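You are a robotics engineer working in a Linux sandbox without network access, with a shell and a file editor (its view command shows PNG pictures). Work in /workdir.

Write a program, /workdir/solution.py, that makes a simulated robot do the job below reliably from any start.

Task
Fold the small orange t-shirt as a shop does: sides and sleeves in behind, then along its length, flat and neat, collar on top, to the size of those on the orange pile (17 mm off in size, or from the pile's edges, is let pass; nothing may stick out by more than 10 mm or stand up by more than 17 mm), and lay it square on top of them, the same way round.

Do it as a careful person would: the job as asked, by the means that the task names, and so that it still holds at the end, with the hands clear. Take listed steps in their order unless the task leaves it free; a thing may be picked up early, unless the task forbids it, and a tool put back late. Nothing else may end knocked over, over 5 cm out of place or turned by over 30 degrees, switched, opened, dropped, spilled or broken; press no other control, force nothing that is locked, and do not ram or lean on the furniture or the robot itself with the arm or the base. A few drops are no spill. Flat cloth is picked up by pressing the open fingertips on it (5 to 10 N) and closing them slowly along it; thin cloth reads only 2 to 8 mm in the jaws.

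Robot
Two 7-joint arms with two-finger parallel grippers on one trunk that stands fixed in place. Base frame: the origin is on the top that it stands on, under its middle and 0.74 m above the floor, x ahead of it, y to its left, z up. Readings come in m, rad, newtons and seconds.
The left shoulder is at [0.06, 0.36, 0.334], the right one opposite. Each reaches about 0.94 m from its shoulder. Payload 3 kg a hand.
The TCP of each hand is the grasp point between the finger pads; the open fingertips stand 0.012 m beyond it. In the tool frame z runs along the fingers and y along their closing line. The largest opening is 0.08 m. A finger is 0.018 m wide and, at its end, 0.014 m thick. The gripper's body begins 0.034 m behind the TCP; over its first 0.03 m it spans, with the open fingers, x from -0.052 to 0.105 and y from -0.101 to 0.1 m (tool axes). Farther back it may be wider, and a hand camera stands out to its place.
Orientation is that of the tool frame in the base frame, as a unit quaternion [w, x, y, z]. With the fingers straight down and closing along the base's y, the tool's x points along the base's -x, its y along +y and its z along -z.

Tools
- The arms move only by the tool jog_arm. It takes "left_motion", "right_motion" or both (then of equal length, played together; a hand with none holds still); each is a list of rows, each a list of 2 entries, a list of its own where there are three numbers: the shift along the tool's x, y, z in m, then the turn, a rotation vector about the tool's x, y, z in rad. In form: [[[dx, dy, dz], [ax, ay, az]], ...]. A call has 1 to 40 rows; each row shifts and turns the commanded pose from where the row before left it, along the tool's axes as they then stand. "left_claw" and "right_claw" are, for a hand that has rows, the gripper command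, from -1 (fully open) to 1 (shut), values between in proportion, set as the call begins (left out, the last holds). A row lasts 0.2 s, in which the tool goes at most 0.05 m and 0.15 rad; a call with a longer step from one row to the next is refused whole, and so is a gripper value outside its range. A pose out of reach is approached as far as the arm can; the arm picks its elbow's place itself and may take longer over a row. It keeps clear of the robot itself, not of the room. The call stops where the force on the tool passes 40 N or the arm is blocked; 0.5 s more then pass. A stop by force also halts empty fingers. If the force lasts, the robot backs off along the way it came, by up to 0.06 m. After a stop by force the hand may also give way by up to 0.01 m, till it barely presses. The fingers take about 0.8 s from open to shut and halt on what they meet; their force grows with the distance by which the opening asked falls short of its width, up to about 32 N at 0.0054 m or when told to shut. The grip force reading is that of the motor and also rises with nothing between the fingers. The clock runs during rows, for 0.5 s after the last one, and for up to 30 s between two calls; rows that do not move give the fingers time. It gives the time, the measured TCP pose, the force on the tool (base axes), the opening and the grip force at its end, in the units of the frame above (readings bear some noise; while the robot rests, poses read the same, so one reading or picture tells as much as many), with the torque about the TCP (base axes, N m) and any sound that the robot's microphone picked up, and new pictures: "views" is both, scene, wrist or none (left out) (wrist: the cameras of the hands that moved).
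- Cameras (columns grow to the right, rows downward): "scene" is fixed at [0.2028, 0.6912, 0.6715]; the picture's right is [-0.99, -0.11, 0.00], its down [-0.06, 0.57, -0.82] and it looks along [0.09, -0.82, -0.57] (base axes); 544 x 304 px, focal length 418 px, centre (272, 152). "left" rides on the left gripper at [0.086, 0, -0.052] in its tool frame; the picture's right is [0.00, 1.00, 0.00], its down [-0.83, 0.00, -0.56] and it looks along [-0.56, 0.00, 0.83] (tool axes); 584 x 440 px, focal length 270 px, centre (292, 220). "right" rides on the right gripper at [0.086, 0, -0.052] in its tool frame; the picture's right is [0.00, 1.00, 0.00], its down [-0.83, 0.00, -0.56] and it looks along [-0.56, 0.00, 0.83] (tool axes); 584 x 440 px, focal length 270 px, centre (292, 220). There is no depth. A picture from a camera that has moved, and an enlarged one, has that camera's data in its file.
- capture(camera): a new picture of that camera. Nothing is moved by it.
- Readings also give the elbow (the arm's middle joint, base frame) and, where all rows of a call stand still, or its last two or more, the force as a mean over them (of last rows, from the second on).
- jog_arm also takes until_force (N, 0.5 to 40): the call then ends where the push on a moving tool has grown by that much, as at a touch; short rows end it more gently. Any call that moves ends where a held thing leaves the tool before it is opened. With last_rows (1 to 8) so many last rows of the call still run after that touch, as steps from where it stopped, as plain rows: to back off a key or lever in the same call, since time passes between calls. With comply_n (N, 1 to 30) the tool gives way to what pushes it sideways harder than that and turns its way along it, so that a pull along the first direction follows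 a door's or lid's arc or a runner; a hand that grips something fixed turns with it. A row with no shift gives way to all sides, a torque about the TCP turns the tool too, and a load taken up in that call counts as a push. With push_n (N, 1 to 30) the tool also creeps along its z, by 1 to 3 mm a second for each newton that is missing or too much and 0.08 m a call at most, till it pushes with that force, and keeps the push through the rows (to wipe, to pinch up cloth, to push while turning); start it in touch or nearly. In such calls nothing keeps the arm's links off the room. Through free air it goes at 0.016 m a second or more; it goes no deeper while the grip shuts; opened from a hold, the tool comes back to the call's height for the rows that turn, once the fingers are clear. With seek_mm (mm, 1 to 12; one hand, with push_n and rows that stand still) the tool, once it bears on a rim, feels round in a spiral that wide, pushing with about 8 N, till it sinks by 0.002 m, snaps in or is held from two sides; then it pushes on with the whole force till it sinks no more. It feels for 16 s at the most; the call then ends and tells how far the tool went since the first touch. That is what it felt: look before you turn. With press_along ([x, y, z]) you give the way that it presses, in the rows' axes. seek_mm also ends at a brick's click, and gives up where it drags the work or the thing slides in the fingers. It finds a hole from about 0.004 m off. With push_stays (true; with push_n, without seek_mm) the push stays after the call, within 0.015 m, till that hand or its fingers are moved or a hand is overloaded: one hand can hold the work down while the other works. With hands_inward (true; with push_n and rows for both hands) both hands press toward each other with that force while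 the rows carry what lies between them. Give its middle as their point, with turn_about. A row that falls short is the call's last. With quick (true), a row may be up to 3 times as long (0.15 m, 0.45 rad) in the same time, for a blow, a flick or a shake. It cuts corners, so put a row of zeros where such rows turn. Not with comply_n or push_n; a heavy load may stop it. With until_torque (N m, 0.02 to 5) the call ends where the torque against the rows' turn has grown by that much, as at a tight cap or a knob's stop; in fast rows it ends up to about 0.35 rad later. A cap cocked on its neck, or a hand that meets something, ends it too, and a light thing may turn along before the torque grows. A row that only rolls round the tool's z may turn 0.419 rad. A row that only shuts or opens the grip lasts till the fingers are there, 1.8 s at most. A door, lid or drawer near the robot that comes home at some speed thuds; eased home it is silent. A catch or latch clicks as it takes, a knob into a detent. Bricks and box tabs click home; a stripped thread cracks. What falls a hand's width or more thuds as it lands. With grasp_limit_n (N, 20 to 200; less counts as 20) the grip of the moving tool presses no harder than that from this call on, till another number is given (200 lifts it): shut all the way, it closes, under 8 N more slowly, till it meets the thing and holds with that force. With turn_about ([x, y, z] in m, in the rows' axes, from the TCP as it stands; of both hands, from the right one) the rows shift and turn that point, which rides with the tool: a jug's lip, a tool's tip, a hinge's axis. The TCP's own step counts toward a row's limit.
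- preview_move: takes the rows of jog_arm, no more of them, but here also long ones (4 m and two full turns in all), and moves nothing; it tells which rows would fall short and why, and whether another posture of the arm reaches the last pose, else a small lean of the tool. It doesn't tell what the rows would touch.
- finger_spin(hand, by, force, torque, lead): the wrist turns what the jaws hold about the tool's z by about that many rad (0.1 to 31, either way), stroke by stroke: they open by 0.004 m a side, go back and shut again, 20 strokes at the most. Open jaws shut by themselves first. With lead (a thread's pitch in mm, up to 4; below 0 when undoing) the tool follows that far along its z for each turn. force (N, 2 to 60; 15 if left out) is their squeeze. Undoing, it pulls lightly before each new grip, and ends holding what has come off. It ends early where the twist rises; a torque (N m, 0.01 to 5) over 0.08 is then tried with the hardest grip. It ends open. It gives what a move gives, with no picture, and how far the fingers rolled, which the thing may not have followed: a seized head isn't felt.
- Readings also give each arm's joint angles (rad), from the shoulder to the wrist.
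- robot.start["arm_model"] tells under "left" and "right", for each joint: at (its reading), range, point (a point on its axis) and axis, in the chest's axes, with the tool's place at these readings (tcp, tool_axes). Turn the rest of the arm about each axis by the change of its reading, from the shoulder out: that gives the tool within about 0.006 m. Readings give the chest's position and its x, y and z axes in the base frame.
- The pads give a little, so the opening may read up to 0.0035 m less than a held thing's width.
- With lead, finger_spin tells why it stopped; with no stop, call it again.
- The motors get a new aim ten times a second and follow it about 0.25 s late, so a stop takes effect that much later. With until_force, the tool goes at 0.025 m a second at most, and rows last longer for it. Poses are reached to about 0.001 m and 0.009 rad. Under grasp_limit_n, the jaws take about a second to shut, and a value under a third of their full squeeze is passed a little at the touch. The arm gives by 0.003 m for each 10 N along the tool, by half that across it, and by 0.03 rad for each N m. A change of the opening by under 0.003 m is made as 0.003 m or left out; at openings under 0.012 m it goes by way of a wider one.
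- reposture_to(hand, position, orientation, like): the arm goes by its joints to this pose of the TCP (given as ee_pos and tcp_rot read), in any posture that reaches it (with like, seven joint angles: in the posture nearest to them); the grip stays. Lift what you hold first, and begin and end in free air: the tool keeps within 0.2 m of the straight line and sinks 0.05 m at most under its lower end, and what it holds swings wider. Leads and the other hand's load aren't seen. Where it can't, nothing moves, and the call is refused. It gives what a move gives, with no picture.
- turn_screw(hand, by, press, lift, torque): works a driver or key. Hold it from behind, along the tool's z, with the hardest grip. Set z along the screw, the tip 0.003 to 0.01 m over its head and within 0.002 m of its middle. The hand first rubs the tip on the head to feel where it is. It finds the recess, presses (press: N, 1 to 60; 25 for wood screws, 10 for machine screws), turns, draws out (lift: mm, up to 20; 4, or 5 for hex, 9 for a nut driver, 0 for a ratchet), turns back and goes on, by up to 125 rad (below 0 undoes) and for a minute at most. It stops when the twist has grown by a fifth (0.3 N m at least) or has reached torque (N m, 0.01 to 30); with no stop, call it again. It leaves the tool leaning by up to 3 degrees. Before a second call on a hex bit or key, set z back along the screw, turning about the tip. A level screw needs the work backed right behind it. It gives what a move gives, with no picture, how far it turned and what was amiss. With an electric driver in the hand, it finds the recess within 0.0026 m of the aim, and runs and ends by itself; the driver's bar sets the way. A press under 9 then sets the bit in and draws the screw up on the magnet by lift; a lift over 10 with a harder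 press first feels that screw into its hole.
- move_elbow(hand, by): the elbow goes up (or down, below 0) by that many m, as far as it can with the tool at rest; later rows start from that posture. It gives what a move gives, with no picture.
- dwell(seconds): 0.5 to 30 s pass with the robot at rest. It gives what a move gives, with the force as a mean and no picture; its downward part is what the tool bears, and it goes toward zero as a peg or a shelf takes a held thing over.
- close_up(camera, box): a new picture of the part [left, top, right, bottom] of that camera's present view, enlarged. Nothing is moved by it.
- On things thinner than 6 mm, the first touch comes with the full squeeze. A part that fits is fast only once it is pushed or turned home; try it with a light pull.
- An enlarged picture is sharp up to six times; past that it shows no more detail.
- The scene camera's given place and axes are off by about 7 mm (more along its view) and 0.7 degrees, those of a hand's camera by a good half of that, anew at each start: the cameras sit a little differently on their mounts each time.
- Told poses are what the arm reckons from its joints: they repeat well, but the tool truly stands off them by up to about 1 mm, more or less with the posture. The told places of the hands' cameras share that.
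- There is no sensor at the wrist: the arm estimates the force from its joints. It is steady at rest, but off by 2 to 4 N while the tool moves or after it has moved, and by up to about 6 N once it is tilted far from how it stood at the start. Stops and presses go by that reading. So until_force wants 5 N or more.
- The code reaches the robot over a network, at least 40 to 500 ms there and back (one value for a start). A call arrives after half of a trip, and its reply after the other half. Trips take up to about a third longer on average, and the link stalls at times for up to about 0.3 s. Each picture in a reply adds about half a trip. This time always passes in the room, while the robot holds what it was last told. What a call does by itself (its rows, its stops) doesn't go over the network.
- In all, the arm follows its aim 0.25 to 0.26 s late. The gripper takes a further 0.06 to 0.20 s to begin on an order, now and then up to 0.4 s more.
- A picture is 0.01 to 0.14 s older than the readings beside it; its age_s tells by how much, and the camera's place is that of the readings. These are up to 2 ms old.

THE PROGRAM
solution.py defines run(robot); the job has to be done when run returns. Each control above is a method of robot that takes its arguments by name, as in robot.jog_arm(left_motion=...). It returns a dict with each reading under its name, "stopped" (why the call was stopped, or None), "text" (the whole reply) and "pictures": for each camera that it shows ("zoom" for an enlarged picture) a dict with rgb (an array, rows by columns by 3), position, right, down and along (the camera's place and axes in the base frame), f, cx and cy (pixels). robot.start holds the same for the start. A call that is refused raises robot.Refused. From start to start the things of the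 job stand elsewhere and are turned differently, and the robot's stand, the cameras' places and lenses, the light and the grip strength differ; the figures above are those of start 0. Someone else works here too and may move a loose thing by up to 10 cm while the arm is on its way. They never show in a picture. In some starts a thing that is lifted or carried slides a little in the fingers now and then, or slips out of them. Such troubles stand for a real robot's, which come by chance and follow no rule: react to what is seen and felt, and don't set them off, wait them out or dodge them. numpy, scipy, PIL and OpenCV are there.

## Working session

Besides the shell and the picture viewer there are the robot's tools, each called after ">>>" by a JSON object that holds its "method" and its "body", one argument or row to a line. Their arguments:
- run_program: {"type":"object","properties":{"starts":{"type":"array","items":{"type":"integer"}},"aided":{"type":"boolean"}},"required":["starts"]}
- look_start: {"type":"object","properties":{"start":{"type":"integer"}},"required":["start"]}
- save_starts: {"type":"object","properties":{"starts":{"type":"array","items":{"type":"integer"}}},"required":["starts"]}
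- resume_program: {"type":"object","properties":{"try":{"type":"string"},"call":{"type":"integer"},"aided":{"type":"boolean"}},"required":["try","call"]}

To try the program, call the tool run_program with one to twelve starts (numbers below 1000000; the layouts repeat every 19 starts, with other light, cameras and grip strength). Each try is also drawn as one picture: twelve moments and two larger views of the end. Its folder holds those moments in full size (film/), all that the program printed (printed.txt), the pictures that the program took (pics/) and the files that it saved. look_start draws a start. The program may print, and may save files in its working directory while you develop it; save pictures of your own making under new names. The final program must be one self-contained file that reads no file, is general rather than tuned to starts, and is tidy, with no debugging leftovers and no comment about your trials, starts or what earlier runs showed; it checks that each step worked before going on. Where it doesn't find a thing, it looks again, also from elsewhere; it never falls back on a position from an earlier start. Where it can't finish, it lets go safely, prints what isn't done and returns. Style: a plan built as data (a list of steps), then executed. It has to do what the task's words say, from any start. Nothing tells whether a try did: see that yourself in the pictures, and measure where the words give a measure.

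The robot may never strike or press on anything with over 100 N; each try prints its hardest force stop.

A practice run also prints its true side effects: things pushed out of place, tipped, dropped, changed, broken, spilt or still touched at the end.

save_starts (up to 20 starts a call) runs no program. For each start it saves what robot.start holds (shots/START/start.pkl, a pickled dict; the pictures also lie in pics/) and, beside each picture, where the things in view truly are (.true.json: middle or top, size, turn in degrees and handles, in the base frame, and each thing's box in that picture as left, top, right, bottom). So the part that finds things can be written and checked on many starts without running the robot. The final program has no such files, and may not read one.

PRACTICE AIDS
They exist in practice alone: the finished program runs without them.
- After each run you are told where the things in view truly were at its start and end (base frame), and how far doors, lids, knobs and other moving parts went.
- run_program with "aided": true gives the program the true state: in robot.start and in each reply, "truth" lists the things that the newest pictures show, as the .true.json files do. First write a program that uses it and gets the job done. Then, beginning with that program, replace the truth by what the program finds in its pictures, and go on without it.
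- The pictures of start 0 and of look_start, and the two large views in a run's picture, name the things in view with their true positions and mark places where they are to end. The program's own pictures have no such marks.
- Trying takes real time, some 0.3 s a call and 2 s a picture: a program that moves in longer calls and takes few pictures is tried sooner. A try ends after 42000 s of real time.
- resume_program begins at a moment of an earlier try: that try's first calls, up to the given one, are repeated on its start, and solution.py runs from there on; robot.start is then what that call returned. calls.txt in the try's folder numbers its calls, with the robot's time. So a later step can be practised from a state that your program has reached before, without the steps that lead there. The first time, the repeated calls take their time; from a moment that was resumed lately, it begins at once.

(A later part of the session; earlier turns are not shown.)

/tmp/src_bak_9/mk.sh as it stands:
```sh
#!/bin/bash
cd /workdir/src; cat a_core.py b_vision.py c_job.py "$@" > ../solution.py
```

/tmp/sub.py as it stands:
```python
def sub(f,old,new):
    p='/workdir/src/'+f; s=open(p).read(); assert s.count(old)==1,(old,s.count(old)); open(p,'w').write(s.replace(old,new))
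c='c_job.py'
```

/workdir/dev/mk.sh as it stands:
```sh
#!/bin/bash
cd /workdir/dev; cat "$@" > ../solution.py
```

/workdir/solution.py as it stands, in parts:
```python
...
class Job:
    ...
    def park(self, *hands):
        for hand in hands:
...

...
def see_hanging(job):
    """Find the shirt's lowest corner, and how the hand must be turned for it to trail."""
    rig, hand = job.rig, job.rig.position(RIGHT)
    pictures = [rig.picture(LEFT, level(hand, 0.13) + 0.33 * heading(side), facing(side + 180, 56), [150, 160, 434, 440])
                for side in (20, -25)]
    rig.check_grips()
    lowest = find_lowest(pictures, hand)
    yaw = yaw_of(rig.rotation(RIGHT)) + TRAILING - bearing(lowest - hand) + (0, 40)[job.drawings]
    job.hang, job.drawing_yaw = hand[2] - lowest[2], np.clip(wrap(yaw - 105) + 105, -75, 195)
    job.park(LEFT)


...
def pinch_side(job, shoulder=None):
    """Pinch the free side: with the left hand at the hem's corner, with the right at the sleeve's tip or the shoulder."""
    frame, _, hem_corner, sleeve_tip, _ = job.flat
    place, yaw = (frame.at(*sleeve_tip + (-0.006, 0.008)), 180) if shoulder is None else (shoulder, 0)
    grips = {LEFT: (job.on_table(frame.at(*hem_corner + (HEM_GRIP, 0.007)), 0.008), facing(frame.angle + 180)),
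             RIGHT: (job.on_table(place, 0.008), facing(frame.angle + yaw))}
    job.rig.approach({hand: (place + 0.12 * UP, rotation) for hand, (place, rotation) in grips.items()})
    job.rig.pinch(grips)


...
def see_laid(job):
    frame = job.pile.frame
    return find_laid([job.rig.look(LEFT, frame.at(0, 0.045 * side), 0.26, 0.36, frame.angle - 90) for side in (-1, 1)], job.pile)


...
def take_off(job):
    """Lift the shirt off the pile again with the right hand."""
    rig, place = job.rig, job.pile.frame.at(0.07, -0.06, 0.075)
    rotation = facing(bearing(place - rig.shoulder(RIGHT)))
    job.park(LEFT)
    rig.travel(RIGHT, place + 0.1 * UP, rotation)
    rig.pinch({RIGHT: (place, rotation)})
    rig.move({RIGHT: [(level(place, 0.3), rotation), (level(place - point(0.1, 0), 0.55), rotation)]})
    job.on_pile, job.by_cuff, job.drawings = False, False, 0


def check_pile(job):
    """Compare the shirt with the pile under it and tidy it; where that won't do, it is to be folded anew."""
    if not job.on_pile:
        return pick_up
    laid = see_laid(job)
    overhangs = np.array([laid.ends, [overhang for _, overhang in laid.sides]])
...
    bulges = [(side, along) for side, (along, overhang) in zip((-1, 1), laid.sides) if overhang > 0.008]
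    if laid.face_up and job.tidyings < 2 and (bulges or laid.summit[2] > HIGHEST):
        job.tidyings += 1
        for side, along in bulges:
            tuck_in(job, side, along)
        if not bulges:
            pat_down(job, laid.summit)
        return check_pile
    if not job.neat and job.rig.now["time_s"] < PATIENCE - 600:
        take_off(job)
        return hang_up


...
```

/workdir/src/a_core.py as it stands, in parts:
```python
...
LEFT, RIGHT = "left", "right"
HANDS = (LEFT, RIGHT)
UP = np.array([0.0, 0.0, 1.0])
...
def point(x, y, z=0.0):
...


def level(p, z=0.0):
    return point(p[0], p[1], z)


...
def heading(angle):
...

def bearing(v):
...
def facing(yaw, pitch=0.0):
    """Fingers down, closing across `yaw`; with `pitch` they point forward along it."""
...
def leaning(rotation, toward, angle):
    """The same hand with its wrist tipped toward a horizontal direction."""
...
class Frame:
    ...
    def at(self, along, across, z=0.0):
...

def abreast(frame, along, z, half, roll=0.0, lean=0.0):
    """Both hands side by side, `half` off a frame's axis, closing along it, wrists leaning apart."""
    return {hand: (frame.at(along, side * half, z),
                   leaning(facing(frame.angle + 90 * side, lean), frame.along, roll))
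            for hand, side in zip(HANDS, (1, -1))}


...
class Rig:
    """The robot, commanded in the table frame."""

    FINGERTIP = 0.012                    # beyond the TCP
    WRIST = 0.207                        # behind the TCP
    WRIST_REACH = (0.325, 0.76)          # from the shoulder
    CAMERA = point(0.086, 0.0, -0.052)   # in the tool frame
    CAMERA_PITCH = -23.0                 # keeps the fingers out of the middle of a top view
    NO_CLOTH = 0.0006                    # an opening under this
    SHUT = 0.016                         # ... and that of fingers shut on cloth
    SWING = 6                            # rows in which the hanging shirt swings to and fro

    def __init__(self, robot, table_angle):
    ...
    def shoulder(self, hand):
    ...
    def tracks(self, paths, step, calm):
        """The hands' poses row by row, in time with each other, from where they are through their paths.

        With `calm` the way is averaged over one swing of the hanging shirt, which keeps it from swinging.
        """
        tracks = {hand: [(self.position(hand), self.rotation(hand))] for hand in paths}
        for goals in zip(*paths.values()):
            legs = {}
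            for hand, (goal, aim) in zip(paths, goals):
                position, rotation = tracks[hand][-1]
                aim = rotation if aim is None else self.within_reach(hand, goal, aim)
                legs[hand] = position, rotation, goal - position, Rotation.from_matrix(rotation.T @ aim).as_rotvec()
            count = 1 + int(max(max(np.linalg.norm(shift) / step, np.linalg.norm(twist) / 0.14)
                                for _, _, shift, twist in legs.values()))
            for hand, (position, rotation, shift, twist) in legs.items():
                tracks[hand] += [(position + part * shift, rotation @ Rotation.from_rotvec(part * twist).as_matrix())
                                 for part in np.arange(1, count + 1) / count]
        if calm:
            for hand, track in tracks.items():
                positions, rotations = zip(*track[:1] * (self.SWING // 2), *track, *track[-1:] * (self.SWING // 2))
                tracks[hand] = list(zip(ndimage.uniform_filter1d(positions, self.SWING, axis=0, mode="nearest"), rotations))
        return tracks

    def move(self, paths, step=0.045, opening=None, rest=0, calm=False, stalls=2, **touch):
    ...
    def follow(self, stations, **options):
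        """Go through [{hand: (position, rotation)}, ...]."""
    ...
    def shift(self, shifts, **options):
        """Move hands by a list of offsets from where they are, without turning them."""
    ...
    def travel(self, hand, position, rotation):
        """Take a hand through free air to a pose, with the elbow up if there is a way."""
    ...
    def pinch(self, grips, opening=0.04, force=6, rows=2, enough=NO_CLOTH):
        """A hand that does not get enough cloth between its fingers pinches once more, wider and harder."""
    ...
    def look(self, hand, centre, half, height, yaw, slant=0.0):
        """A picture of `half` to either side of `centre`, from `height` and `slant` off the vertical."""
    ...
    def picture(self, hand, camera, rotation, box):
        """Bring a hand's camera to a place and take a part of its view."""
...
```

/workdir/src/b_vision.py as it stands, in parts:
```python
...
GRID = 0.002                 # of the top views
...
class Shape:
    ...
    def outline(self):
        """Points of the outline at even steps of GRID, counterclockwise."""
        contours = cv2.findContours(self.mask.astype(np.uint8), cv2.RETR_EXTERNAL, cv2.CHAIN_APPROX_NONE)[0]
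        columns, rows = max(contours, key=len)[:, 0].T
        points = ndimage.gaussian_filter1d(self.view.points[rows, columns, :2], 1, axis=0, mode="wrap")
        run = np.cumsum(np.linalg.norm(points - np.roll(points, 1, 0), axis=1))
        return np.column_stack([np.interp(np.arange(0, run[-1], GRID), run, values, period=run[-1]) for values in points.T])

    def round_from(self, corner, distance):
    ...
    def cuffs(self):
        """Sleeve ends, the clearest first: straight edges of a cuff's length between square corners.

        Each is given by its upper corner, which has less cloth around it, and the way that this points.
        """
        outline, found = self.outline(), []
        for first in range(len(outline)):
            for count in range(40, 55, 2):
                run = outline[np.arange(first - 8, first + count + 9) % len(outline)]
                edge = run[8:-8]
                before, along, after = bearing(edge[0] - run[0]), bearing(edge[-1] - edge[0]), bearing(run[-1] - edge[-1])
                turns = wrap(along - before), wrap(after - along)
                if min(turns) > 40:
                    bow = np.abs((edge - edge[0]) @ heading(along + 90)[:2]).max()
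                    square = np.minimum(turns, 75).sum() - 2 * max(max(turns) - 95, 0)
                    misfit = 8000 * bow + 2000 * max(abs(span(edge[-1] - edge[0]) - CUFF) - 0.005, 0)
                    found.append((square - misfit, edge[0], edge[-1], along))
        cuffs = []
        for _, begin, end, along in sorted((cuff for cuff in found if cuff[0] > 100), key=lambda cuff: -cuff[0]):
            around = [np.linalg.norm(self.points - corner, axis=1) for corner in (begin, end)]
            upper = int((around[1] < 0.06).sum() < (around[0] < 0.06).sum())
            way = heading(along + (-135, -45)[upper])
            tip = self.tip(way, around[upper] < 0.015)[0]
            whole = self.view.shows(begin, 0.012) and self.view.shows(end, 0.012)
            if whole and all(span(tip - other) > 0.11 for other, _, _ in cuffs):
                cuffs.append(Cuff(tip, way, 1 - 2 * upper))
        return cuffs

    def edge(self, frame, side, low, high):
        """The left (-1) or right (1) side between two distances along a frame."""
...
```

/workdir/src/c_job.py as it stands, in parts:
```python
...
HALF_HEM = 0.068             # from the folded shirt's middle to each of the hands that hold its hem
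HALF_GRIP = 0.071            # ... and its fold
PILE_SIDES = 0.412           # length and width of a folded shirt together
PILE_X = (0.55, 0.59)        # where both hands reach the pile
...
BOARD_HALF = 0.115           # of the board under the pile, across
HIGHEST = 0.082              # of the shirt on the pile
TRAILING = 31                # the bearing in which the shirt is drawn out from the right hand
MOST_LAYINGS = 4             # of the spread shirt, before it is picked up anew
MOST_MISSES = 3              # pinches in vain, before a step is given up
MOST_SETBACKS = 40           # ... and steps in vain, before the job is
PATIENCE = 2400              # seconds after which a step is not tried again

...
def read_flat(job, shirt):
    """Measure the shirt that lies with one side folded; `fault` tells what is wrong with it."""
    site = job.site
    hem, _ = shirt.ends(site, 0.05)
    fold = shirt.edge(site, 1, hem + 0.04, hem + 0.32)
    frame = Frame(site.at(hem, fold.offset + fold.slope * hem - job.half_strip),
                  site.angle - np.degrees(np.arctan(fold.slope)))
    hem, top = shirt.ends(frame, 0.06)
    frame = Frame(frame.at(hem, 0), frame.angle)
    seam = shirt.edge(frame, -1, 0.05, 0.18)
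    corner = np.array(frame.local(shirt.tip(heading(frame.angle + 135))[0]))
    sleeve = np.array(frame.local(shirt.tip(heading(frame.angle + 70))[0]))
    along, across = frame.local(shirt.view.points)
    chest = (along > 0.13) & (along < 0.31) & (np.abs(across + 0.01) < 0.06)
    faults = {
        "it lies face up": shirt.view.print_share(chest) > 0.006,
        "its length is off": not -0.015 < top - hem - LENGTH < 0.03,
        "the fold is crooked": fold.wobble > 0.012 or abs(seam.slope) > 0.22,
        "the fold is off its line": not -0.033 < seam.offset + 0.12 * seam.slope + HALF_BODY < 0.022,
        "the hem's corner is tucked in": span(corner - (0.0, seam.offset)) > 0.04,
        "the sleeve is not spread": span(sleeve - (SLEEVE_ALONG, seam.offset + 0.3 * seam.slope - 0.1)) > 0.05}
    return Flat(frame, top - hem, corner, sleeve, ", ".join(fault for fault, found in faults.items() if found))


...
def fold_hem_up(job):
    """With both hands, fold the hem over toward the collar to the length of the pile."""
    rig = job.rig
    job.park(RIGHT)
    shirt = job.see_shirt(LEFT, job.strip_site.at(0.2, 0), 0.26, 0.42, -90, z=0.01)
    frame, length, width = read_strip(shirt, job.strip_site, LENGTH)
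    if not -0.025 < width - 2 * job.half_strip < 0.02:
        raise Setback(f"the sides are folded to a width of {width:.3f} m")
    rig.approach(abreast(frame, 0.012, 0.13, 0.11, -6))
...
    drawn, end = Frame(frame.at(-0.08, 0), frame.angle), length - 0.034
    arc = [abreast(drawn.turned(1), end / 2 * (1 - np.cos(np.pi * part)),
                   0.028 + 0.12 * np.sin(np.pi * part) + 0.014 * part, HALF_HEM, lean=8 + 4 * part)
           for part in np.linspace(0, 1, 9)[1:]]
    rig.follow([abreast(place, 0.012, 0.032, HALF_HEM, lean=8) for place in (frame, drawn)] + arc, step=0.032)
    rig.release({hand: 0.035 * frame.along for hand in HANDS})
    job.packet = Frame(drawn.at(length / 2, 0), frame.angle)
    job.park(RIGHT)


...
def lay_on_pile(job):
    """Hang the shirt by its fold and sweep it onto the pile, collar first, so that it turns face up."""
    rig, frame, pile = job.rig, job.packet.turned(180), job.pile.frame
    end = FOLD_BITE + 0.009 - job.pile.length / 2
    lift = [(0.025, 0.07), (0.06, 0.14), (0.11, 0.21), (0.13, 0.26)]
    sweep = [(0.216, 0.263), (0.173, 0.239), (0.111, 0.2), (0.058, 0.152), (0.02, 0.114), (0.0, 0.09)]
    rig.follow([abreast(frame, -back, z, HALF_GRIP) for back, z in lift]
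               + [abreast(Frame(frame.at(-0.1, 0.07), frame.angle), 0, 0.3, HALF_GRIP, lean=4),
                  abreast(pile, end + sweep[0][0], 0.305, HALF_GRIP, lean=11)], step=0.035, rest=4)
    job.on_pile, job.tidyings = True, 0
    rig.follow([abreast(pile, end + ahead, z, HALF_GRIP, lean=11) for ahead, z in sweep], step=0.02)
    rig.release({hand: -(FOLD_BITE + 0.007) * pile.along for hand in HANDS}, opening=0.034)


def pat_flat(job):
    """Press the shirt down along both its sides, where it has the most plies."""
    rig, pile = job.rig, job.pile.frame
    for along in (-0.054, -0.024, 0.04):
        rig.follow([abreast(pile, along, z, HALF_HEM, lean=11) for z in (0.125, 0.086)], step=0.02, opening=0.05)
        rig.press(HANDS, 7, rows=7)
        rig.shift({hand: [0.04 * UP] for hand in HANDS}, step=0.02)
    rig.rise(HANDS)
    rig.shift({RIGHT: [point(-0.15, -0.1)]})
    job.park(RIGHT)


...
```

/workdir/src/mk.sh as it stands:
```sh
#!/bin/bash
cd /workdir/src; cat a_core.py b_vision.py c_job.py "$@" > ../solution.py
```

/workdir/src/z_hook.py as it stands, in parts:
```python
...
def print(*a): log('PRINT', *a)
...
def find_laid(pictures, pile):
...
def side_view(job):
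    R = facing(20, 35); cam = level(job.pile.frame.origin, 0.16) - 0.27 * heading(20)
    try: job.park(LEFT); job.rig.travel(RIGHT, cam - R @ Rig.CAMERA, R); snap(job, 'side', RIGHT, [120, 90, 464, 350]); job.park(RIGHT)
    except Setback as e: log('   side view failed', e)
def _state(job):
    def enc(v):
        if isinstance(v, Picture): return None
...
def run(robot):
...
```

View /tmp/v.png

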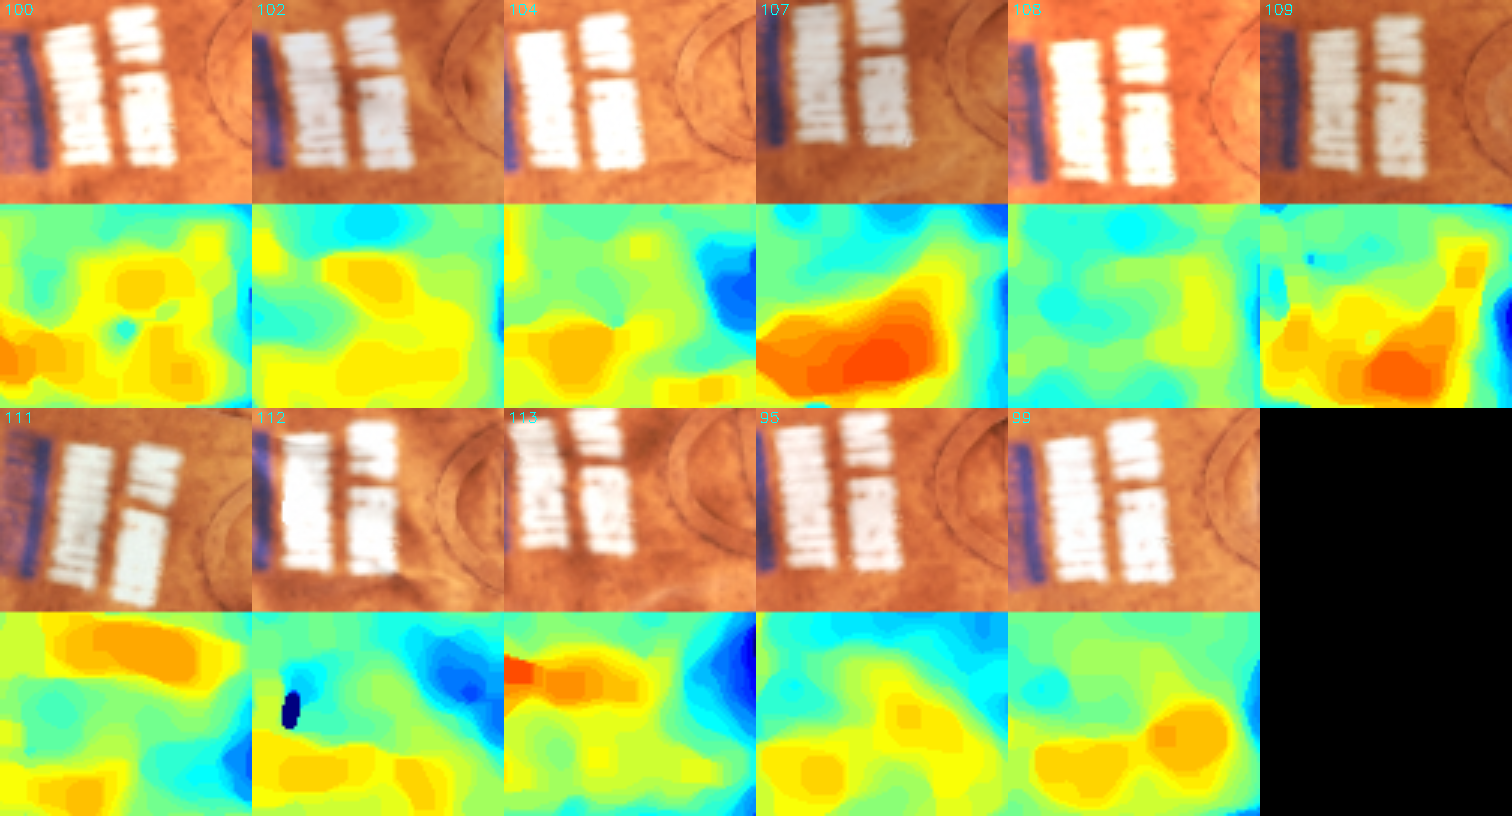

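```bash
cd /workdir && for d in runs/058_start{102,107,109,95,104} runs/051_start{90,91}; do echo -n "${d#runs/} "; grep "fold_hem_up jog_arm" $d/poses.txt | tail -5 | head -1 | cut -d' ' -f4- | sed 's/w .* R /R /; s/ w .*//' ; done
cat > /tmp/p4.py <<'EOF'
exec(open('/tmp/sub.py').read())
a='a_core.py'; b='b_vision.py'
sub(a,'''def abreast(frame, along, z, half, roll=0.0, lean=0.0):
    """Both hands side by side, `half` off a frame's axis, closing along it, wrists leaning apart."""
    return {hand: (frame.at(along, side * half, z),
                   leaning(facing(frame.angle + 90 * side, lean), frame.along, roll))
            for hand, side in zip(HANDS, (1, -1))}
''','''def abreast(frame, along, z, half, roll=0.0, leans=(0.0, 0.0)):
    """Both hands side by side, `half` off a frame's axis, closing along it, wrists leaning apart."""
    return {hand: (frame.at(along, side * half, z),
                   leaning(facing(frame.angle + 90 * side, lean), frame.along, roll))
            for hand, side, lean in zip(HANDS, (1, -1), leans)}
''')
sub(c,'''    rig.pinch(abreast(frame, 0.012, 0.002, HALF_HEM, -6, 8), opening=0.048)
''','''    # The left hand stays upright here: leaning toward its own shoulder would straighten its wrist.
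    rig.pinch(abreast(frame, 0.012, 0.002, HALF_HEM, -6, (0, 12)), opening=0.048)
''')
sub(c,"HALF_HEM, lean=8 + 4 * part)","HALF_HEM, leans=(8 * part, 12 + 4 * part))")
sub(c,"0.032, HALF_HEM, lean=8)","0.032, HALF_HEM, leans=(0, 12))")
sub(c,"0, 0.3, HALF_GRIP, lean=4)","0, 0.3, HALF_GRIP, leans=(4, 4))")
sub(c,"0.305, HALF_GRIP, lean=11)","0.305, HALF_GRIP, leans=OVER_PILE)")
sub(c,"end + ahead, z, HALF_GRIP, lean=11)","end + ahead, z, HALF_GRIP, leans=OVER_PILE)")
sub(c,"z, HALF_HEM, lean=11)","z, HALF_HEM, leans=OVER_PILE)")
sub(c,"PILE_SIDES = 0.412 ","OVER_PILE = (11, 11)         # leans of the two hands above the pile\nPILE_SIDES = 0.412 ")
sub(c,"fold.wobble > 0.012 or abs(seam.slope) > 0.22","fold.wobble > 0.012 or not -0.13 < seam.slope < 0.2")
sub(c,"MOST_LAYINGS = 4 ","MOST_LAYINGS = 6 ")
sub(c,"HIGHEST = 0.082 ","HIGHEST = 0.084 ")
EOF
python3 /tmp/p4.py && src/mk.sh z_hook.py && (timeout 400 python3 dev/mock.py 7 15 2>&1 | grep -v "elbow\|board"); src/mk.sh; python3 -m pyflakes solution.py; awk 'length>120{print FILENAME":"FNR": "length}' src/a_core.py src/b_vision.py src/c_job.py; python3 - <<'EOF'
import re
s=open('/workdir/solution.py').read()
for n in set(re.findall(r'^(?:    )?(?:def |class )(\w+)',s,re.M))|set(re.findall(r'^(?:    )?([A-Z_]{2,}) =',s,re.M)):
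    if len(re.findall(r'\b'+n+r'\b',s))<2: print('unused',n)
EOF
```

```text
058_start102 L [ 0.164 -0.176  0.04 ] [ 0.64  0.37  0.27  2.57 -1.54  0.12  1.65] R [ 0.168 -0.313  0.041] [ 0.42  0.28  0.32  2.7   0.55  0.23 -2.19]
058_start107 L [ 0.178 -0.174  0.041] [ 0.63  0.36  0.24  2.58 -1.57  0.09  1.6 ] R [ 0.175 -0.31   0.041] [ 0.4   0.29  0.34  2.69  0.55  0.22 -2.15]
058_start109 L [ 0.176 -0.18   0.04 ] [ 0.62  0.37  0.26  2.56 -1.56  0.11  1.64] R [ 0.178 -0.316  0.041] [ 0.4   0.29  0.32  2.68  0.51  0.24 -2.16]
058_start95 L [ 0.162 -0.179  0.038] [ 0.69  0.38  0.23  2.56 -1.5   0.11  1.61] R [ 0.164 -0.315  0.039] [ 0.4   0.28  0.34  2.71  0.57  0.22 -2.22]
058_start104 L [ 0.154 -0.214  0.04 ] [ 1.17  0.39 -0.19  2.56 -0.89 -0.02  1.13] R [ 0.158 -0.352  0.038] [ 0.34  0.27  0.3   2.71  0.53  0.25 -2.28]
051_start90 L [ 0.189 -0.162  0.042] [ 0.38  0.37  0.45  2.63 -1.48  0.16  1.47] R [ 0.188 -0.303  0.039] [ 0.44  0.31  0.31  2.66  0.39  0.21 -2.  ]
051_start91 L [ 0.191 -0.151  0.041] [ 0.31  0.37  0.5   2.64 -1.57  0.17  1.54] R [ 0.189 -0.294  0.04 ] [ 0.47  0.31  0.31  2.67  0.4   0.19 -1.97]
7 t=1897
    ('lay_flat', 'rpole') (-0.001, 714, [0.23, 0.05, 0.15], [1.63, 0.26, -0.18, 2.3, 1.04, 0.42, -0.1])
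    ('fold_hem_up', 'arms') (0.006, 100, [0.46, -0.31, 0.07], [0.63, 0.78, 0.11, 1.6, 0.16, 0.9, -1.74])
    ('turn_packet', 'arms') (0.002, 114, [0.17, -0.24, 0.07], [0.94, 0.14, -0.01, 2.76, 0.0, 0.24, 0.14])
    ('take_fold', 'arms') (-0.001, 135, [0.19, -0.13, 0.06], [1.21, 0.29, -0.05, 2.55, -0.29, 0.36, 0.66])
    ('lay_on_pile', 'arms') (-0.001, 138, [0.19, -0.14, 0.05], [1.12, 0.32, 0.02, 2.57, -0.23, 0.28, 0.57])
    ('pat_flat', 'arms') (0.013, 144, [0.51, -0.09, 0.13], [1.02, 0.79, 0.07, 1.47, -0.24, 0.74, 0.78])
    ('check_pile', 'arms') (-0.03, 511, [0.56, 0.02, 0.3], [1.18, 0.74, -0.0, 1.22, -0.0, 0.71, -0.0])
    ('hang_up', 'arms') (0.001, 512, [0.46, 0.02, 0.55], [1.22, 0.31, 0.01, 1.27, -0.0, 1.03, 0.05])
      1 PRINT Not done: the shirt does not lie square on the pile.
15 t=1887
    ('lay_flat', 'rpole') (0.0, 909, [0.23, 0.05, 0.15], [1.63, 0.26, -0.19, 2.3, 1.05, 0.42, -0.11])
    ('fold_hem_up', 'arms') (0.006, 935, [0.46, -0.31, 0.07], [0.62, 0.78, 0.11, 1.6, 0.16, 0.9, -1.74])
    ('turn_packet', 'arms') (0.002, 1592, [0.28, -0.29, 0.08], [0.35, 0.37, 0.41, 2.4, -0.35, 0.43, -1.41])
    ('take_fold', 'arms') (-0.001, 970, [0.19, -0.13, 0.06], [1.21, 0.29, -0.05, 2.55, -0.29, 0.36, 0.66])
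    ('lay_on_pile', 'arms') (-0.001, 973, [0.19, -0.14, 0.05], [1.12, 0.32, 0.02, 2.57, -0.23, 0.28, 0.57])
    ('pat_flat', 'arms') (0.015, 979, [0.54, -0.2, 0.12], [0.77, 0.83, 0.17, 1.43, -0.11, 0.71, -0.18])
      1 PRINT Not done: the shirt does not lie square on the pile.
src/a_core.py:230: 124
src/b_vision.py:122: 124
src/b_vision.py:140: 122
src/c_job.py:262: 121
src/c_job.py:403: 122
src/c_job.py:579: 121
src/c_job.py:589: 129
src/c_job.py:634: 127
unused FINGERTIP
python3.13: No module named pyflakes
```

```bash
cd /workdir && cat > /tmp/p5.py <<'EOF'
exec(open('/tmp/sub.py').read())
a='a_core.py'; b='b_vision.py'
sub(a,"""    FINGERTIP = 0.012                    # beyond the TCP
""","")
sub(a,"""                positions, rotations = zip(*track[:1] * (self.SWING // 2), *track, *track[-1:] * (self.SWING // 2))
                tracks[hand] = list(zip(ndimage.uniform_filter1d(positions, self.SWING, axis=0, mode="nearest"), rotations))
""","""                positions, rotations = zip(*track[:1] * (self.SWING // 2), *track, *track[-1:] * (self.SWING // 2))
                positions = ndimage.uniform_filter1d(positions, self.SWING, axis=0, mode="nearest")
                tracks[hand] = list(zip(positions, rotations))
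""")
sub(b,"""        return np.column_stack([np.interp(np.arange(0, run[-1], GRID), run, values, period=run[-1]) for values in points.T])
""","""        steps = np.arange(0, run[-1], GRID)
        return np.column_stack([np.interp(steps, run, values, period=run[-1]) for values in points.T])
""")
sub(b,"""                before, along, after = bearing(edge[0] - run[0]), bearing(edge[-1] - edge[0]), bearing(run[-1] - edge[-1])
""","""                before, along, after = map(bearing, np.diff([run[0], edge[0], edge[-1], run[-1]], axis=0))
""")
sub(c,"""    pictures = [rig.picture(LEFT, level(hand, 0.13) + 0.33 * heading(side), facing(side + 180, 56), [150, 160, 434, 440])
                for side in (20, -25)]
""","""    pictures = [rig.picture(LEFT, level(hand, 0.13) + 0.33 * heading(side), facing(side + 180, 56),
                            box=[150, 160, 434, 440]) for side in (20, -25)]
""")
sub(c,'''"""Pinch the free side: with the left hand at the hem's corner, with the right at the sleeve's tip or the shoulder."""''','''"""Pinch the free side at the hem's corner (left hand) and at the sleeve's tip or the shoulder (right hand)."""''')
sub(c,"""    return find_laid([job.rig.look(LEFT, frame.at(0, 0.045 * side), 0.26, 0.36, frame.angle - 90) for side in (-1, 1)], job.pile)
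""","""    pictures = [job.rig.look(LEFT, frame.at(0, 0.045 * side), 0.26, 0.36, frame.angle - 90) for side in (-1, 1)]
    return find_laid(pictures, job.pile)
""")
sub(c,"""    job.neat = laid.face_up and -0.017 < overhangs.min() and overhangs.max() < 0.014 and np.abs(overhangs.sum(1)).max() < 0.017
""","""    square = -0.017 < overhangs.min() and overhangs.max() < 0.014
    job.neat = laid.face_up and square and np.abs(overhangs.sum(1)).max() < 0.017
""")
sub(c,"""        rig.follow([abreast(pile, along, z, HALF_HEM, leans=OVER_PILE) for z in (0.125, 0.086)], step=0.02, opening=0.05)
""","""        stations = [abreast(pile, along, z, HALF_HEM, leans=OVER_PILE) for z in (0.125, 0.086)]
        rig.follow(stations, step=0.02, opening=0.05)
""")
sub(c,"""    job.park(LEFT)
    rig.travel(RIGHT, place + 0.1 * UP, rotation)
""","""    job.park(LEFT)
    rig.shift({LEFT: [point(0.16, 0.02)]})
    rig.travel(RIGHT, place + 0.1 * UP, rotation)
""")
sub(c,"[(level(place, 0.3), rotation), (level(place - point(0.1, 0), 0.55), rotation)]","[(level(place, 0.22), rotation), (level(place - point(0.14, 0.12), 0.55), rotation)]")
EOF
python3 /tmp/p5.py && src/mk.sh z_hook.py && (timeout 400 python3 dev/mock.py 7 2>&1 | grep -v "elbow\|board"); src/mk.sh; awk 'length>120{print FILENAME":"FNR": "length}' solution.py; python3 -m py_compile solution.py; grep -n "DBG\|pickle\|open(" solution.py | grep -v "reopen(" ; cp solution.py /tmp/final_1.py; rm -rf /tmp/src_bak_10; cp -r src /tmp/src_bak_10
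```

```text
7 t=1920
    ('lay_flat', 'rpole') (-0.001, 722, [0.23, 0.05, 0.15], [1.63, 0.26, -0.18, 2.3, 1.04, 0.42, -0.1])
    ('fold_hem_up', 'arms') (0.006, 100, [0.46, -0.31, 0.07], [0.63, 0.78, 0.11, 1.6, 0.16, 0.9, -1.74])
    ('turn_packet', 'arms') (0.002, 114, [0.17, -0.24, 0.07], [0.94, 0.14, -0.01, 2.76, 0.0, 0.24, 0.14])
    ('take_fold', 'arms') (-0.001, 135, [0.19, -0.13, 0.06], [1.21, 0.29, -0.05, 2.55, -0.29, 0.36, 0.66])
    ('lay_on_pile', 'arms') (-0.001, 138, [0.19, -0.14, 0.05], [1.12, 0.32, 0.02, 2.57, -0.23, 0.28, 0.57])
    ('pat_flat', 'arms') (0.013, 144, [0.51, -0.09, 0.13], [1.02, 0.79, 0.07, 1.47, -0.24, 0.74, 0.78])
      1 PRINT Not done: the shirt does not lie square on the pile.
```

```bash
cd /workdir && sed -i 's/^PATIENCE = 2400 /PATIENCE = 1800 /' src/c_job.py && src/mk.sh && python3 -m py_compile solution.py && cp solution.py /tmp/final_1.py && grep -n "PATIENCE" solution.py
```

```text
707:PATIENCE = 1800              # seconds after which a step is not tried again
1326:    if not job.neat and job.rig.now["time_s"] < PATIENCE - 600:
1432:            if setbacks > MOST_SETBACKS or job.rig.now["time_s"] > PATIENCE:
```

>>> {"method": "run_program", "body": {
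  "starts": [114,115,116,117,118,119,120,121,122,123,124,125],
  "aided": false
}}

```text
start 114: the program ran to its end; ended at 382 s after 195 calls; force stops 0; side effects: none; picture: runs/059_start114/film.png
truly, at the start (base frame, m): small orange t-shirt middle [0.178, 0.033, 0.022], its own corners (two of the hem, then the upper outer ends) [[0.227, 0.007, 0.003], [0.171, 0.033, 0.002], [0.208, 0.097, 0.001], [0.114, -0.072, 0.002]], the middle of its top edge [0.122, 0.048, 0.002], 22% lying open; folded orange t-shirt middle [0.448, 0.304, 0.037], turned 57.0 degrees; folded orange t-shirt middle [0.432, 0.303, 0.016], turned 54.0 degrees; shirt board middle [0.441, 0.303, 0.003], turned 55.0 degrees
truly, at the end (base frame, m): small orange t-shirt middle [0.479, 0.311, 0.06], its own corners (two of the hem, then the upper outer ends) [[0.39, 0.353, 0.049], [0.444, 0.408, 0.051], [0.439, 0.319, 0.056], [0.489, 0.345, 0.074]], the middle of its top edge [0.37, 0.359, 0.05], 29% lying open; folded orange t-shirt middle [0.464, 0.318, 0.037], turned 59.0 degrees; folded orange t-shirt middle [0.448, 0.317, 0.016], turned 56.0 degrees; shirt board middle [0.457, 0.318, 0.003], turned 58.0 degrees
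The shirt lies folded on the pile.

start 115: the program ran to its end; ended at 357 s after 175 calls; force stops 1, the hardest at 41 N; side effects: none; picture: runs/059_start115/film.png
truly, at the start (base frame, m): small orange t-shirt middle [0.265, 0.038, 0.022], its own corners (two of the hem, then the upper outer ends) [[0.316, 0.015, 0.003], [0.258, 0.037, 0.002], [0.291, 0.103, 0.001], [0.207, -0.071, 0.002]], the middle of its top edge [0.209, 0.049, 0.002], 22% lying open; folded orange t-shirt middle [0.531, 0.274, 0.037], turned 51.0 degrees; folded orange t-shirt middle [0.517, 0.276, 0.016], turned 49.0 degrees; shirt board middle [0.524, 0.274, 0.003], turned 50.0 degrees
truly, at the end (base frame, m): small orange t-shirt middle [0.548, 0.266, 0.062], its own corners (two of the hem, then the upper outer ends) [[0.415, 0.271, 0.05], [0.487, 0.361, 0.054], [0.506, 0.266, 0.059], [0.571, 0.317, 0.065]], the middle of its top edge [0.447, 0.319, 0.049], 27% lying open; folded orange t-shirt middle [0.539, 0.271, 0.037], turned 56.0 degrees; folded orange t-shirt middle [0.523, 0.27, 0.016], turned 54.0 degrees; shirt board middle [0.533, 0.27, 0.003], turned 55.0 degrees
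The shirt lies folded on the pile.

start 116: the program ran to its end; ended at 424 s after 197 calls; force stops 0; side effects: none; picture: runs/059_start116/film.png
truly, at the start (base frame, m): small orange t-shirt middle [0.333, 0.108, 0.022], its own corners (two of the hem, then the upper outer ends) [[0.388, 0.105, 0.003], [0.326, 0.104, 0.002], [0.332, 0.178, 0.001], [0.319, -0.015, 0.001]], the middle of its top edge [0.276, 0.097, 0.002], 22% lying open; folded orange t-shirt middle [0.67, 0.362, 0.037], turned 23.0 degrees; folded orange t-shirt middle [0.661, 0.366, 0.016], turned 20.0 degrees; shirt board middle [0.664, 0.365, 0.003], turned 22.0 degrees
truly, at the end (base frame, m): small orange t-shirt middle [0.668, 0.366, 0.061], its own corners (two of the hem, then the upper outer ends) [[0.544, 0.427, 0.041], [0.673, 0.438, 0.063], [0.613, 0.411, 0.055], [0.689, 0.406, 0.078]], the middle of its top edge [0.585, 0.45, 0.052], 29% lying open; folded orange t-shirt middle [0.662, 0.369, 0.037], turned 27.0 degrees; folded orange t-shirt middle [0.654, 0.374, 0.016], turned 25.0 degrees; shirt board middle [0.656, 0.372, 0.003], turned 26.0 degrees
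The shirt lies folded on the pile.

start 117: the program ran to its end; ended at 355 s after 180 calls; force stops 0; side effects: none; picture: runs/059_start117/film.png
truly, at the start (base frame, m): small orange t-shirt middle [0.41, 0.063, 0.022], its own corners (two of the hem, then the upper outer ends) [[0.465, 0.068, 0.003], [0.404, 0.059, 0.002], [0.401, 0.133, 0.001], [0.411, -0.06, 0.002]], the middle of its top edge [0.355, 0.046, 0.002], 21% lying open; folded orange t-shirt middle [0.593, 0.224, 0.037], turned 37.0 degrees; folded orange t-shirt middle [0.588, 0.234, 0.016], turned 35.0 degrees; shirt board middle [0.586, 0.225, 0.003], turned 36.0 degrees
truly, at the end (base frame, m): small orange t-shirt middle [0.615, 0.204, 0.061], its own corners (two of the hem, then the upper outer ends) [[0.496, 0.233, 0.05], [0.589, 0.285, 0.05], [0.555, 0.202, 0.062], [0.636, 0.241, 0.068]], the middle of its top edge [0.519, 0.274, 0.049], 27% lying open
The shirt lies folded on the pile.

start 118: the program ran to its end; ended at 423 s after 207 calls; force stops 0; side effects: none; picture: runs/059_start118/film.png
truly, at the start (base frame, m): small orange t-shirt middle [0.325, 0.08, 0.022], its own corners (two of the hem, then the upper outer ends) [[0.373, 0.051, 0.003], [0.318, 0.08, 0.002], [0.358, 0.142, 0.001], [0.254, -0.021, 0.002]], the middle of its top edge [0.27, 0.098, 0.002], 22% lying open; folded orange t-shirt middle [0.551, 0.309, 0.037], turned 69.0 degrees; folded orange t-shirt middle [0.542, 0.309, 0.016], turned 67.0 degrees; shirt board middle [0.545, 0.306, 0.003], turned 68.0 degrees
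truly, at the end (base frame, m): small orange t-shirt middle [0.561, 0.286, 0.062], its own corners (two of the hem, then the upper outer ends) [[0.464, 0.273, 0.05], [0.494, 0.356, 0.049], [0.504, 0.282, 0.058], [0.545, 0.34, 0.071]], the middle of its top edge [0.444, 0.308, 0.049], 29% lying open; folded orange t-shirt middle [0.549, 0.289, 0.037], turned 73.0 degrees; folded orange t-shirt middle [0.541, 0.291, 0.016], turned 70.0 degrees; shirt board middle [0.542, 0.286, 0.003], turned 72.0 degrees
The shirt lies folded on the pile.

start 119: the program ran to its end; ended at 1265 s after 732 calls; force stops 0; side effects: none; picture: runs/059_start119/film.png
truly, at the start (base frame, m): small orange t-shirt middle [0.418, 0.038, 0.022], its own corners (two of the hem, then the upper outer ends) [[0.462, 0.005, 0.003], [0.41, 0.039, 0.002], [0.456, 0.097, 0.001], [0.338, -0.055, 0.002]], the middle of its top edge [0.365, 0.062, 0.002], 22% lying open; folded orange t-shirt middle [0.731, 0.303, 0.037], turned 66.0 degrees; folded orange t-shirt middle [0.719, 0.302, 0.016], turned 63.0 degrees; shirt board middle [0.724, 0.301, 0.003], turned 64.0 degrees
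truly, at the end (base frame, m): small orange t-shirt middle [0.748, 0.301, 0.059], its own corners (two of the hem, then the upper outer ends) [[0.618, 0.238, 0.008], [0.675, 0.407, 0.053], [0.701, 0.273, 0.052], [0.782, 0.346, 0.062]], the middle of its top edge [0.655, 0.358, 0.055], 30% lying open
 lies square: a hand did not get to its place.
Could not check that it lies square: the fingers did not get hold of the cloth.
Could not check that it lies square: a hand did not get to its place.
Could not check that it lies square: the fingers did not get hold of the cloth.
Could not check that it lies square: a hand did not get to its place.
Could not check that it lies square: the fingers did not get hold of the cloth.
Could not check that it lies square: a hand did not get to its place.
Could not check that it lies square: the fingers did not get hold of the cloth.
Could not check that it lies square: a hand did not get to its place.
Could not check that it lies square: the fingers did not get hold of the cloth.
Could not check that it lies square: a hand did not get to its place.
Could not check that it lies square: the fingers did not get hold of the cloth.
Could not check that it lies square: a hand did not get to its place.
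Could not check that it lies square: the fingers did not get hold of the cloth.
Could not check that it lies square: a hand did not get to its place.
Could not check that it lies square: the fingers did not get hold of the cloth.
Could not check that it lies square: a hand did not get to its place.
Could not check that it lies square: the fingers did not get hold of the cloth.
Could not check that it lies square: a hand did not get to its place.
Could not check that it lies square: the fingers did not get hold of the cloth.
Could not check that it lies square: a hand did not get to its place.
Could not check that it lies square: the fingers did not get hold of the cloth.
Could not check that it lies square: a hand did not get to its place.
Could not check that it lies square: the fingers did not get hold of the cloth.
Could not check that it lies square: a hand did not get to its place.
Could not check that it lies square: the fingers did not get hold of the cloth.
Could not check that it lies square: a hand did not get to its place.
Could not check that it lies square: the fingers did not get hold of the cloth.
Could not check that it lies square: a hand did not get to its place.
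Could not check that it lies square: the fingers did not get hold of the cloth.
Could not check that it lies square: a hand did not get to its place.
Could not check that it lies square: the fingers did not get hold of the cloth.
Could not check that it lies square: a hand did not get to its place.
Not done: the shirt does not lie square on the pile.

start 120: the program ran to its end; ended at 357 s after 173 calls; force stops 0; side effects: none; picture: runs/059_start120/film.png
truly, at the start (base frame, m): small orange t-shirt middle [0.281, 0.017, 0.022], its own corners (two of the hem, then the upper outer ends) [[0.336, 0.005, 0.003], [0.274, 0.015, 0.002], [0.292, 0.086, 0.001], [0.247, -0.101, 0.002]], the middle of its top edge [0.223, 0.017, 0.002], 22% lying open; folded orange t-shirt middle [0.564, 0.268, 0.037], turned 59.0 degrees; folded orange t-shirt middle [0.548, 0.266, 0.016], turned 56.0 degrees; shirt board middle [0.557, 0.267, 0.003], turned 57.0 degrees
truly, at the end (base frame, m): small orange t-shirt middle [0.58, 0.265, 0.06], its own corners (two of the hem, then the upper outer ends) [[0.429, 0.248, 0.052], [0.507, 0.328, 0.06], [0.529, 0.231, 0.056], [0.601, 0.305, 0.063]], the middle of its top edge [0.477, 0.295, 0.062], 27% lying open; folded orange t-shirt middle [0.57, 0.267, 0.037], turned 63.0 degrees; folded orange t-shirt middle [0.556, 0.266, 0.016], turned 60.0 degrees; shirt board middle [0.563, 0.265, 0.003], turned 62.0 degrees
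The shirt lies folded on the pile.

start 121: the program ran to its end; ended at 362 s after 182 calls; force stops 0; side effects: none; picture: runs/059_start121/film.png
truly, at the start (base frame, m): small orange t-shirt middle [0.294, 0.146, 0.022], its own corners (two of the hem, then the upper outer ends) [[0.35, 0.141, 0.003], [0.288, 0.143, 0.002], [0.298, 0.216, 0.001], [0.274, 0.025, 0.002]], the middle of its top edge [0.237, 0.139, 0.002], 22% lying open; folded orange t-shirt middle [0.537, 0.405, 0.037], turned 27.0 degrees; folded orange t-shirt middle [0.529, 0.41, 0.016], turned 24.0 degrees; shirt board middle [0.531, 0.407, 0.003], turned 26.0 degrees
truly, at the end (base frame, m): small orange t-shirt middle [0.542, 0.411, 0.06], its own corners (two of the hem, then the upper outer ends) [[0.431, 0.472, 0.049], [0.517, 0.536, 0.053], [0.494, 0.385, 0.058], [0.586, 0.446, 0.063]], the middle of its top edge [0.488, 0.504, 0.051], 26% lying open; folded orange t-shirt middle [0.534, 0.419, 0.037], turned 34.0 degrees; folded orange t-shirt middle [0.528, 0.427, 0.016], turned 31.0 degrees; shirt board middle [0.527, 0.42, 0.003], turned 32.0 degrees
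The shirt lies folded on the pile.

start 122: the program ran to its end; ended at 402 s after 202 calls; force stops 0; side effects: none; picture: runs/059_start122/film.png
truly, at the start (base frame, m): small orange t-shirt middle [0.315, 0.054, 0.022], its own corners (two of the hem, then the upper outer ends) [[0.368, 0.036, 0.003], [0.308, 0.053, 0.002], [0.334, 0.122, 0.001], [0.269, -0.06, 0.002]], the middle of its top edge [0.258, 0.06, 0.002], 22% lying open; folded orange t-shirt middle [0.496, 0.227, 0.037], turned 55.0 degrees; folded orange t-shirt middle [0.48, 0.226, 0.016], turned 53.0 degrees; shirt board middle [0.489, 0.226, 0.003], turned 54.0 degrees
truly, at the end (base frame, m): small orange t-shirt middle [0.528, 0.214, 0.058], its own corners (two of the hem, then the upper outer ends) [[0.389, 0.206, 0.044], [0.457, 0.34, 0.06], [0.498, 0.186, 0.058], [0.558, 0.25, 0.066]], the middle of its top edge [0.427, 0.246, 0.055], 28% lying open; folded orange t-shirt middle [0.515, 0.223, 0.037], turned 63.0 degrees; folded orange t-shirt middle [0.501, 0.222, 0.016], turned 60.0 degrees; shirt board middle [0.508, 0.221, 0.003], turned 62.0 degrees
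The shirt lies folded on the pile.

start 123: the program ran to its end; ended at 446 s after 202 calls; force stops 0; side effects: none; picture: runs/059_start123/film.png
truly, at the start (base frame, m): small orange t-shirt middle [0.322, 0.066, 0.022], its own corners (two of the hem, then the upper outer ends) [[0.364, 0.03, 0.003], [0.315, 0.067, 0.002], [0.364, 0.122, 0.001], [0.236, -0.023, 0.002]], the middle of its top edge [0.27, 0.093, 0.002], 22% lying open; folded orange t-shirt middle [0.589, 0.31, 0.037], turned 74.0 degrees; folded orange t-shirt middle [0.582, 0.311, 0.016], turned 71.0 degrees; shirt board middle [0.583, 0.307, 0.003], turned 73.0 degrees
truly, at the end (base frame, m): small orange t-shirt middle [0.596, 0.304, 0.06], its own corners (two of the hem, then the upper outer ends) [[0.474, 0.233, 0.047], [0.487, 0.352, 0.058], [0.569, 0.268, 0.054], [0.613, 0.359, 0.062]], the middle of its top edge [0.487, 0.334, 0.062], 28% lying open; folded orange t-shirt middle [0.584, 0.308, 0.037], turned 81.0 degrees; folded orange t-shirt middle [0.577, 0.306, 0.016], turned 79.0 degrees; shirt board middle [0.578, 0.303, 0.003], turned 80.0 degrees
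The shirt lies folded on the pile.

start 124: the program ran to its end; ended at 415 s after 198 calls; force stops 0; side effects: none; picture: runs/059_start124/film.png
truly, at the start (base frame, m): small orange t-shirt middle [0.467, 0.026, 0.022], its own corners (two of the hem, then the upper outer ends) [[0.522, 0.019, 0.003], [0.461, 0.023, 0.002], [0.472, 0.096, 0.001], [0.443, -0.095, 0.002]], the middle of its top edge [0.41, 0.021, 0.002], 22% lying open; folded orange t-shirt middle [0.593, 0.248, 0.037], turned 38.0 degrees; folded orange t-shirt middle [0.589, 0.258, 0.016], turned 35.0 degrees; shirt board middle [0.586, 0.249, 0.003], turned 36.0 degrees
truly, at the end (base frame, m): small orange t-shirt middle [0.605, 0.238, 0.059], its own corners (two of the hem, then the upper outer ends) [[0.454, 0.259, 0.046], [0.571, 0.35, 0.055], [0.557, 0.222, 0.053], [0.635, 0.267, 0.062]], the middle of its top edge [0.517, 0.304, 0.054], 28% lying open; folded orange t-shirt middle [0.597, 0.24, 0.037], turned 45.0 degrees; folded orange t-shirt middle [0.589, 0.249, 0.016], turned 41.0 degrees
The shirt lies folded on the pile.

start 125: the program ran to its end; ended at 396 s after 184 calls; force stops 0; side effects: none; picture: runs/059_start125/film.png
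truly, at the start (base frame, m): small orange t-shirt middle [0.405, 0.122, 0.022], its own corners (two of the hem, then the upper outer ends) [[0.457, 0.103, 0.003], [0.398, 0.12, 0.002], [0.424, 0.189, 0.001], [0.356, 0.009, 0.002]], the middle of its top edge [0.347, 0.129, 0.002], 22% lying open; folded orange t-shirt middle [0.634, 0.386, 0.037], turned 60.0 degrees; folded orange t-shirt middle [0.618, 0.384, 0.016], turned 57.0 degrees; shirt board middle [0.627, 0.384, 0.003], turned 59.0 degrees
truly, at the end (base frame, m): small orange t-shirt middle [0.625, 0.394, 0.06], its own corners (two of the hem, then the upper outer ends) [[0.486, 0.35, 0.043], [0.558, 0.485, 0.052], [0.578, 0.356, 0.053], [0.63, 0.443, 0.068]], the middle of its top edge [0.516, 0.425, 0.049], 28% lying open; folded orange t-shirt middle [0.617, 0.396, 0.037], turned 66.0 degrees; folded orange t-shirt middle [0.605, 0.396, 0.016], turned 64.0 degrees; shirt board middle [0.61, 0.394, 0.003], turned 65.0 degrees
The shirt lies folded on the pile.
```

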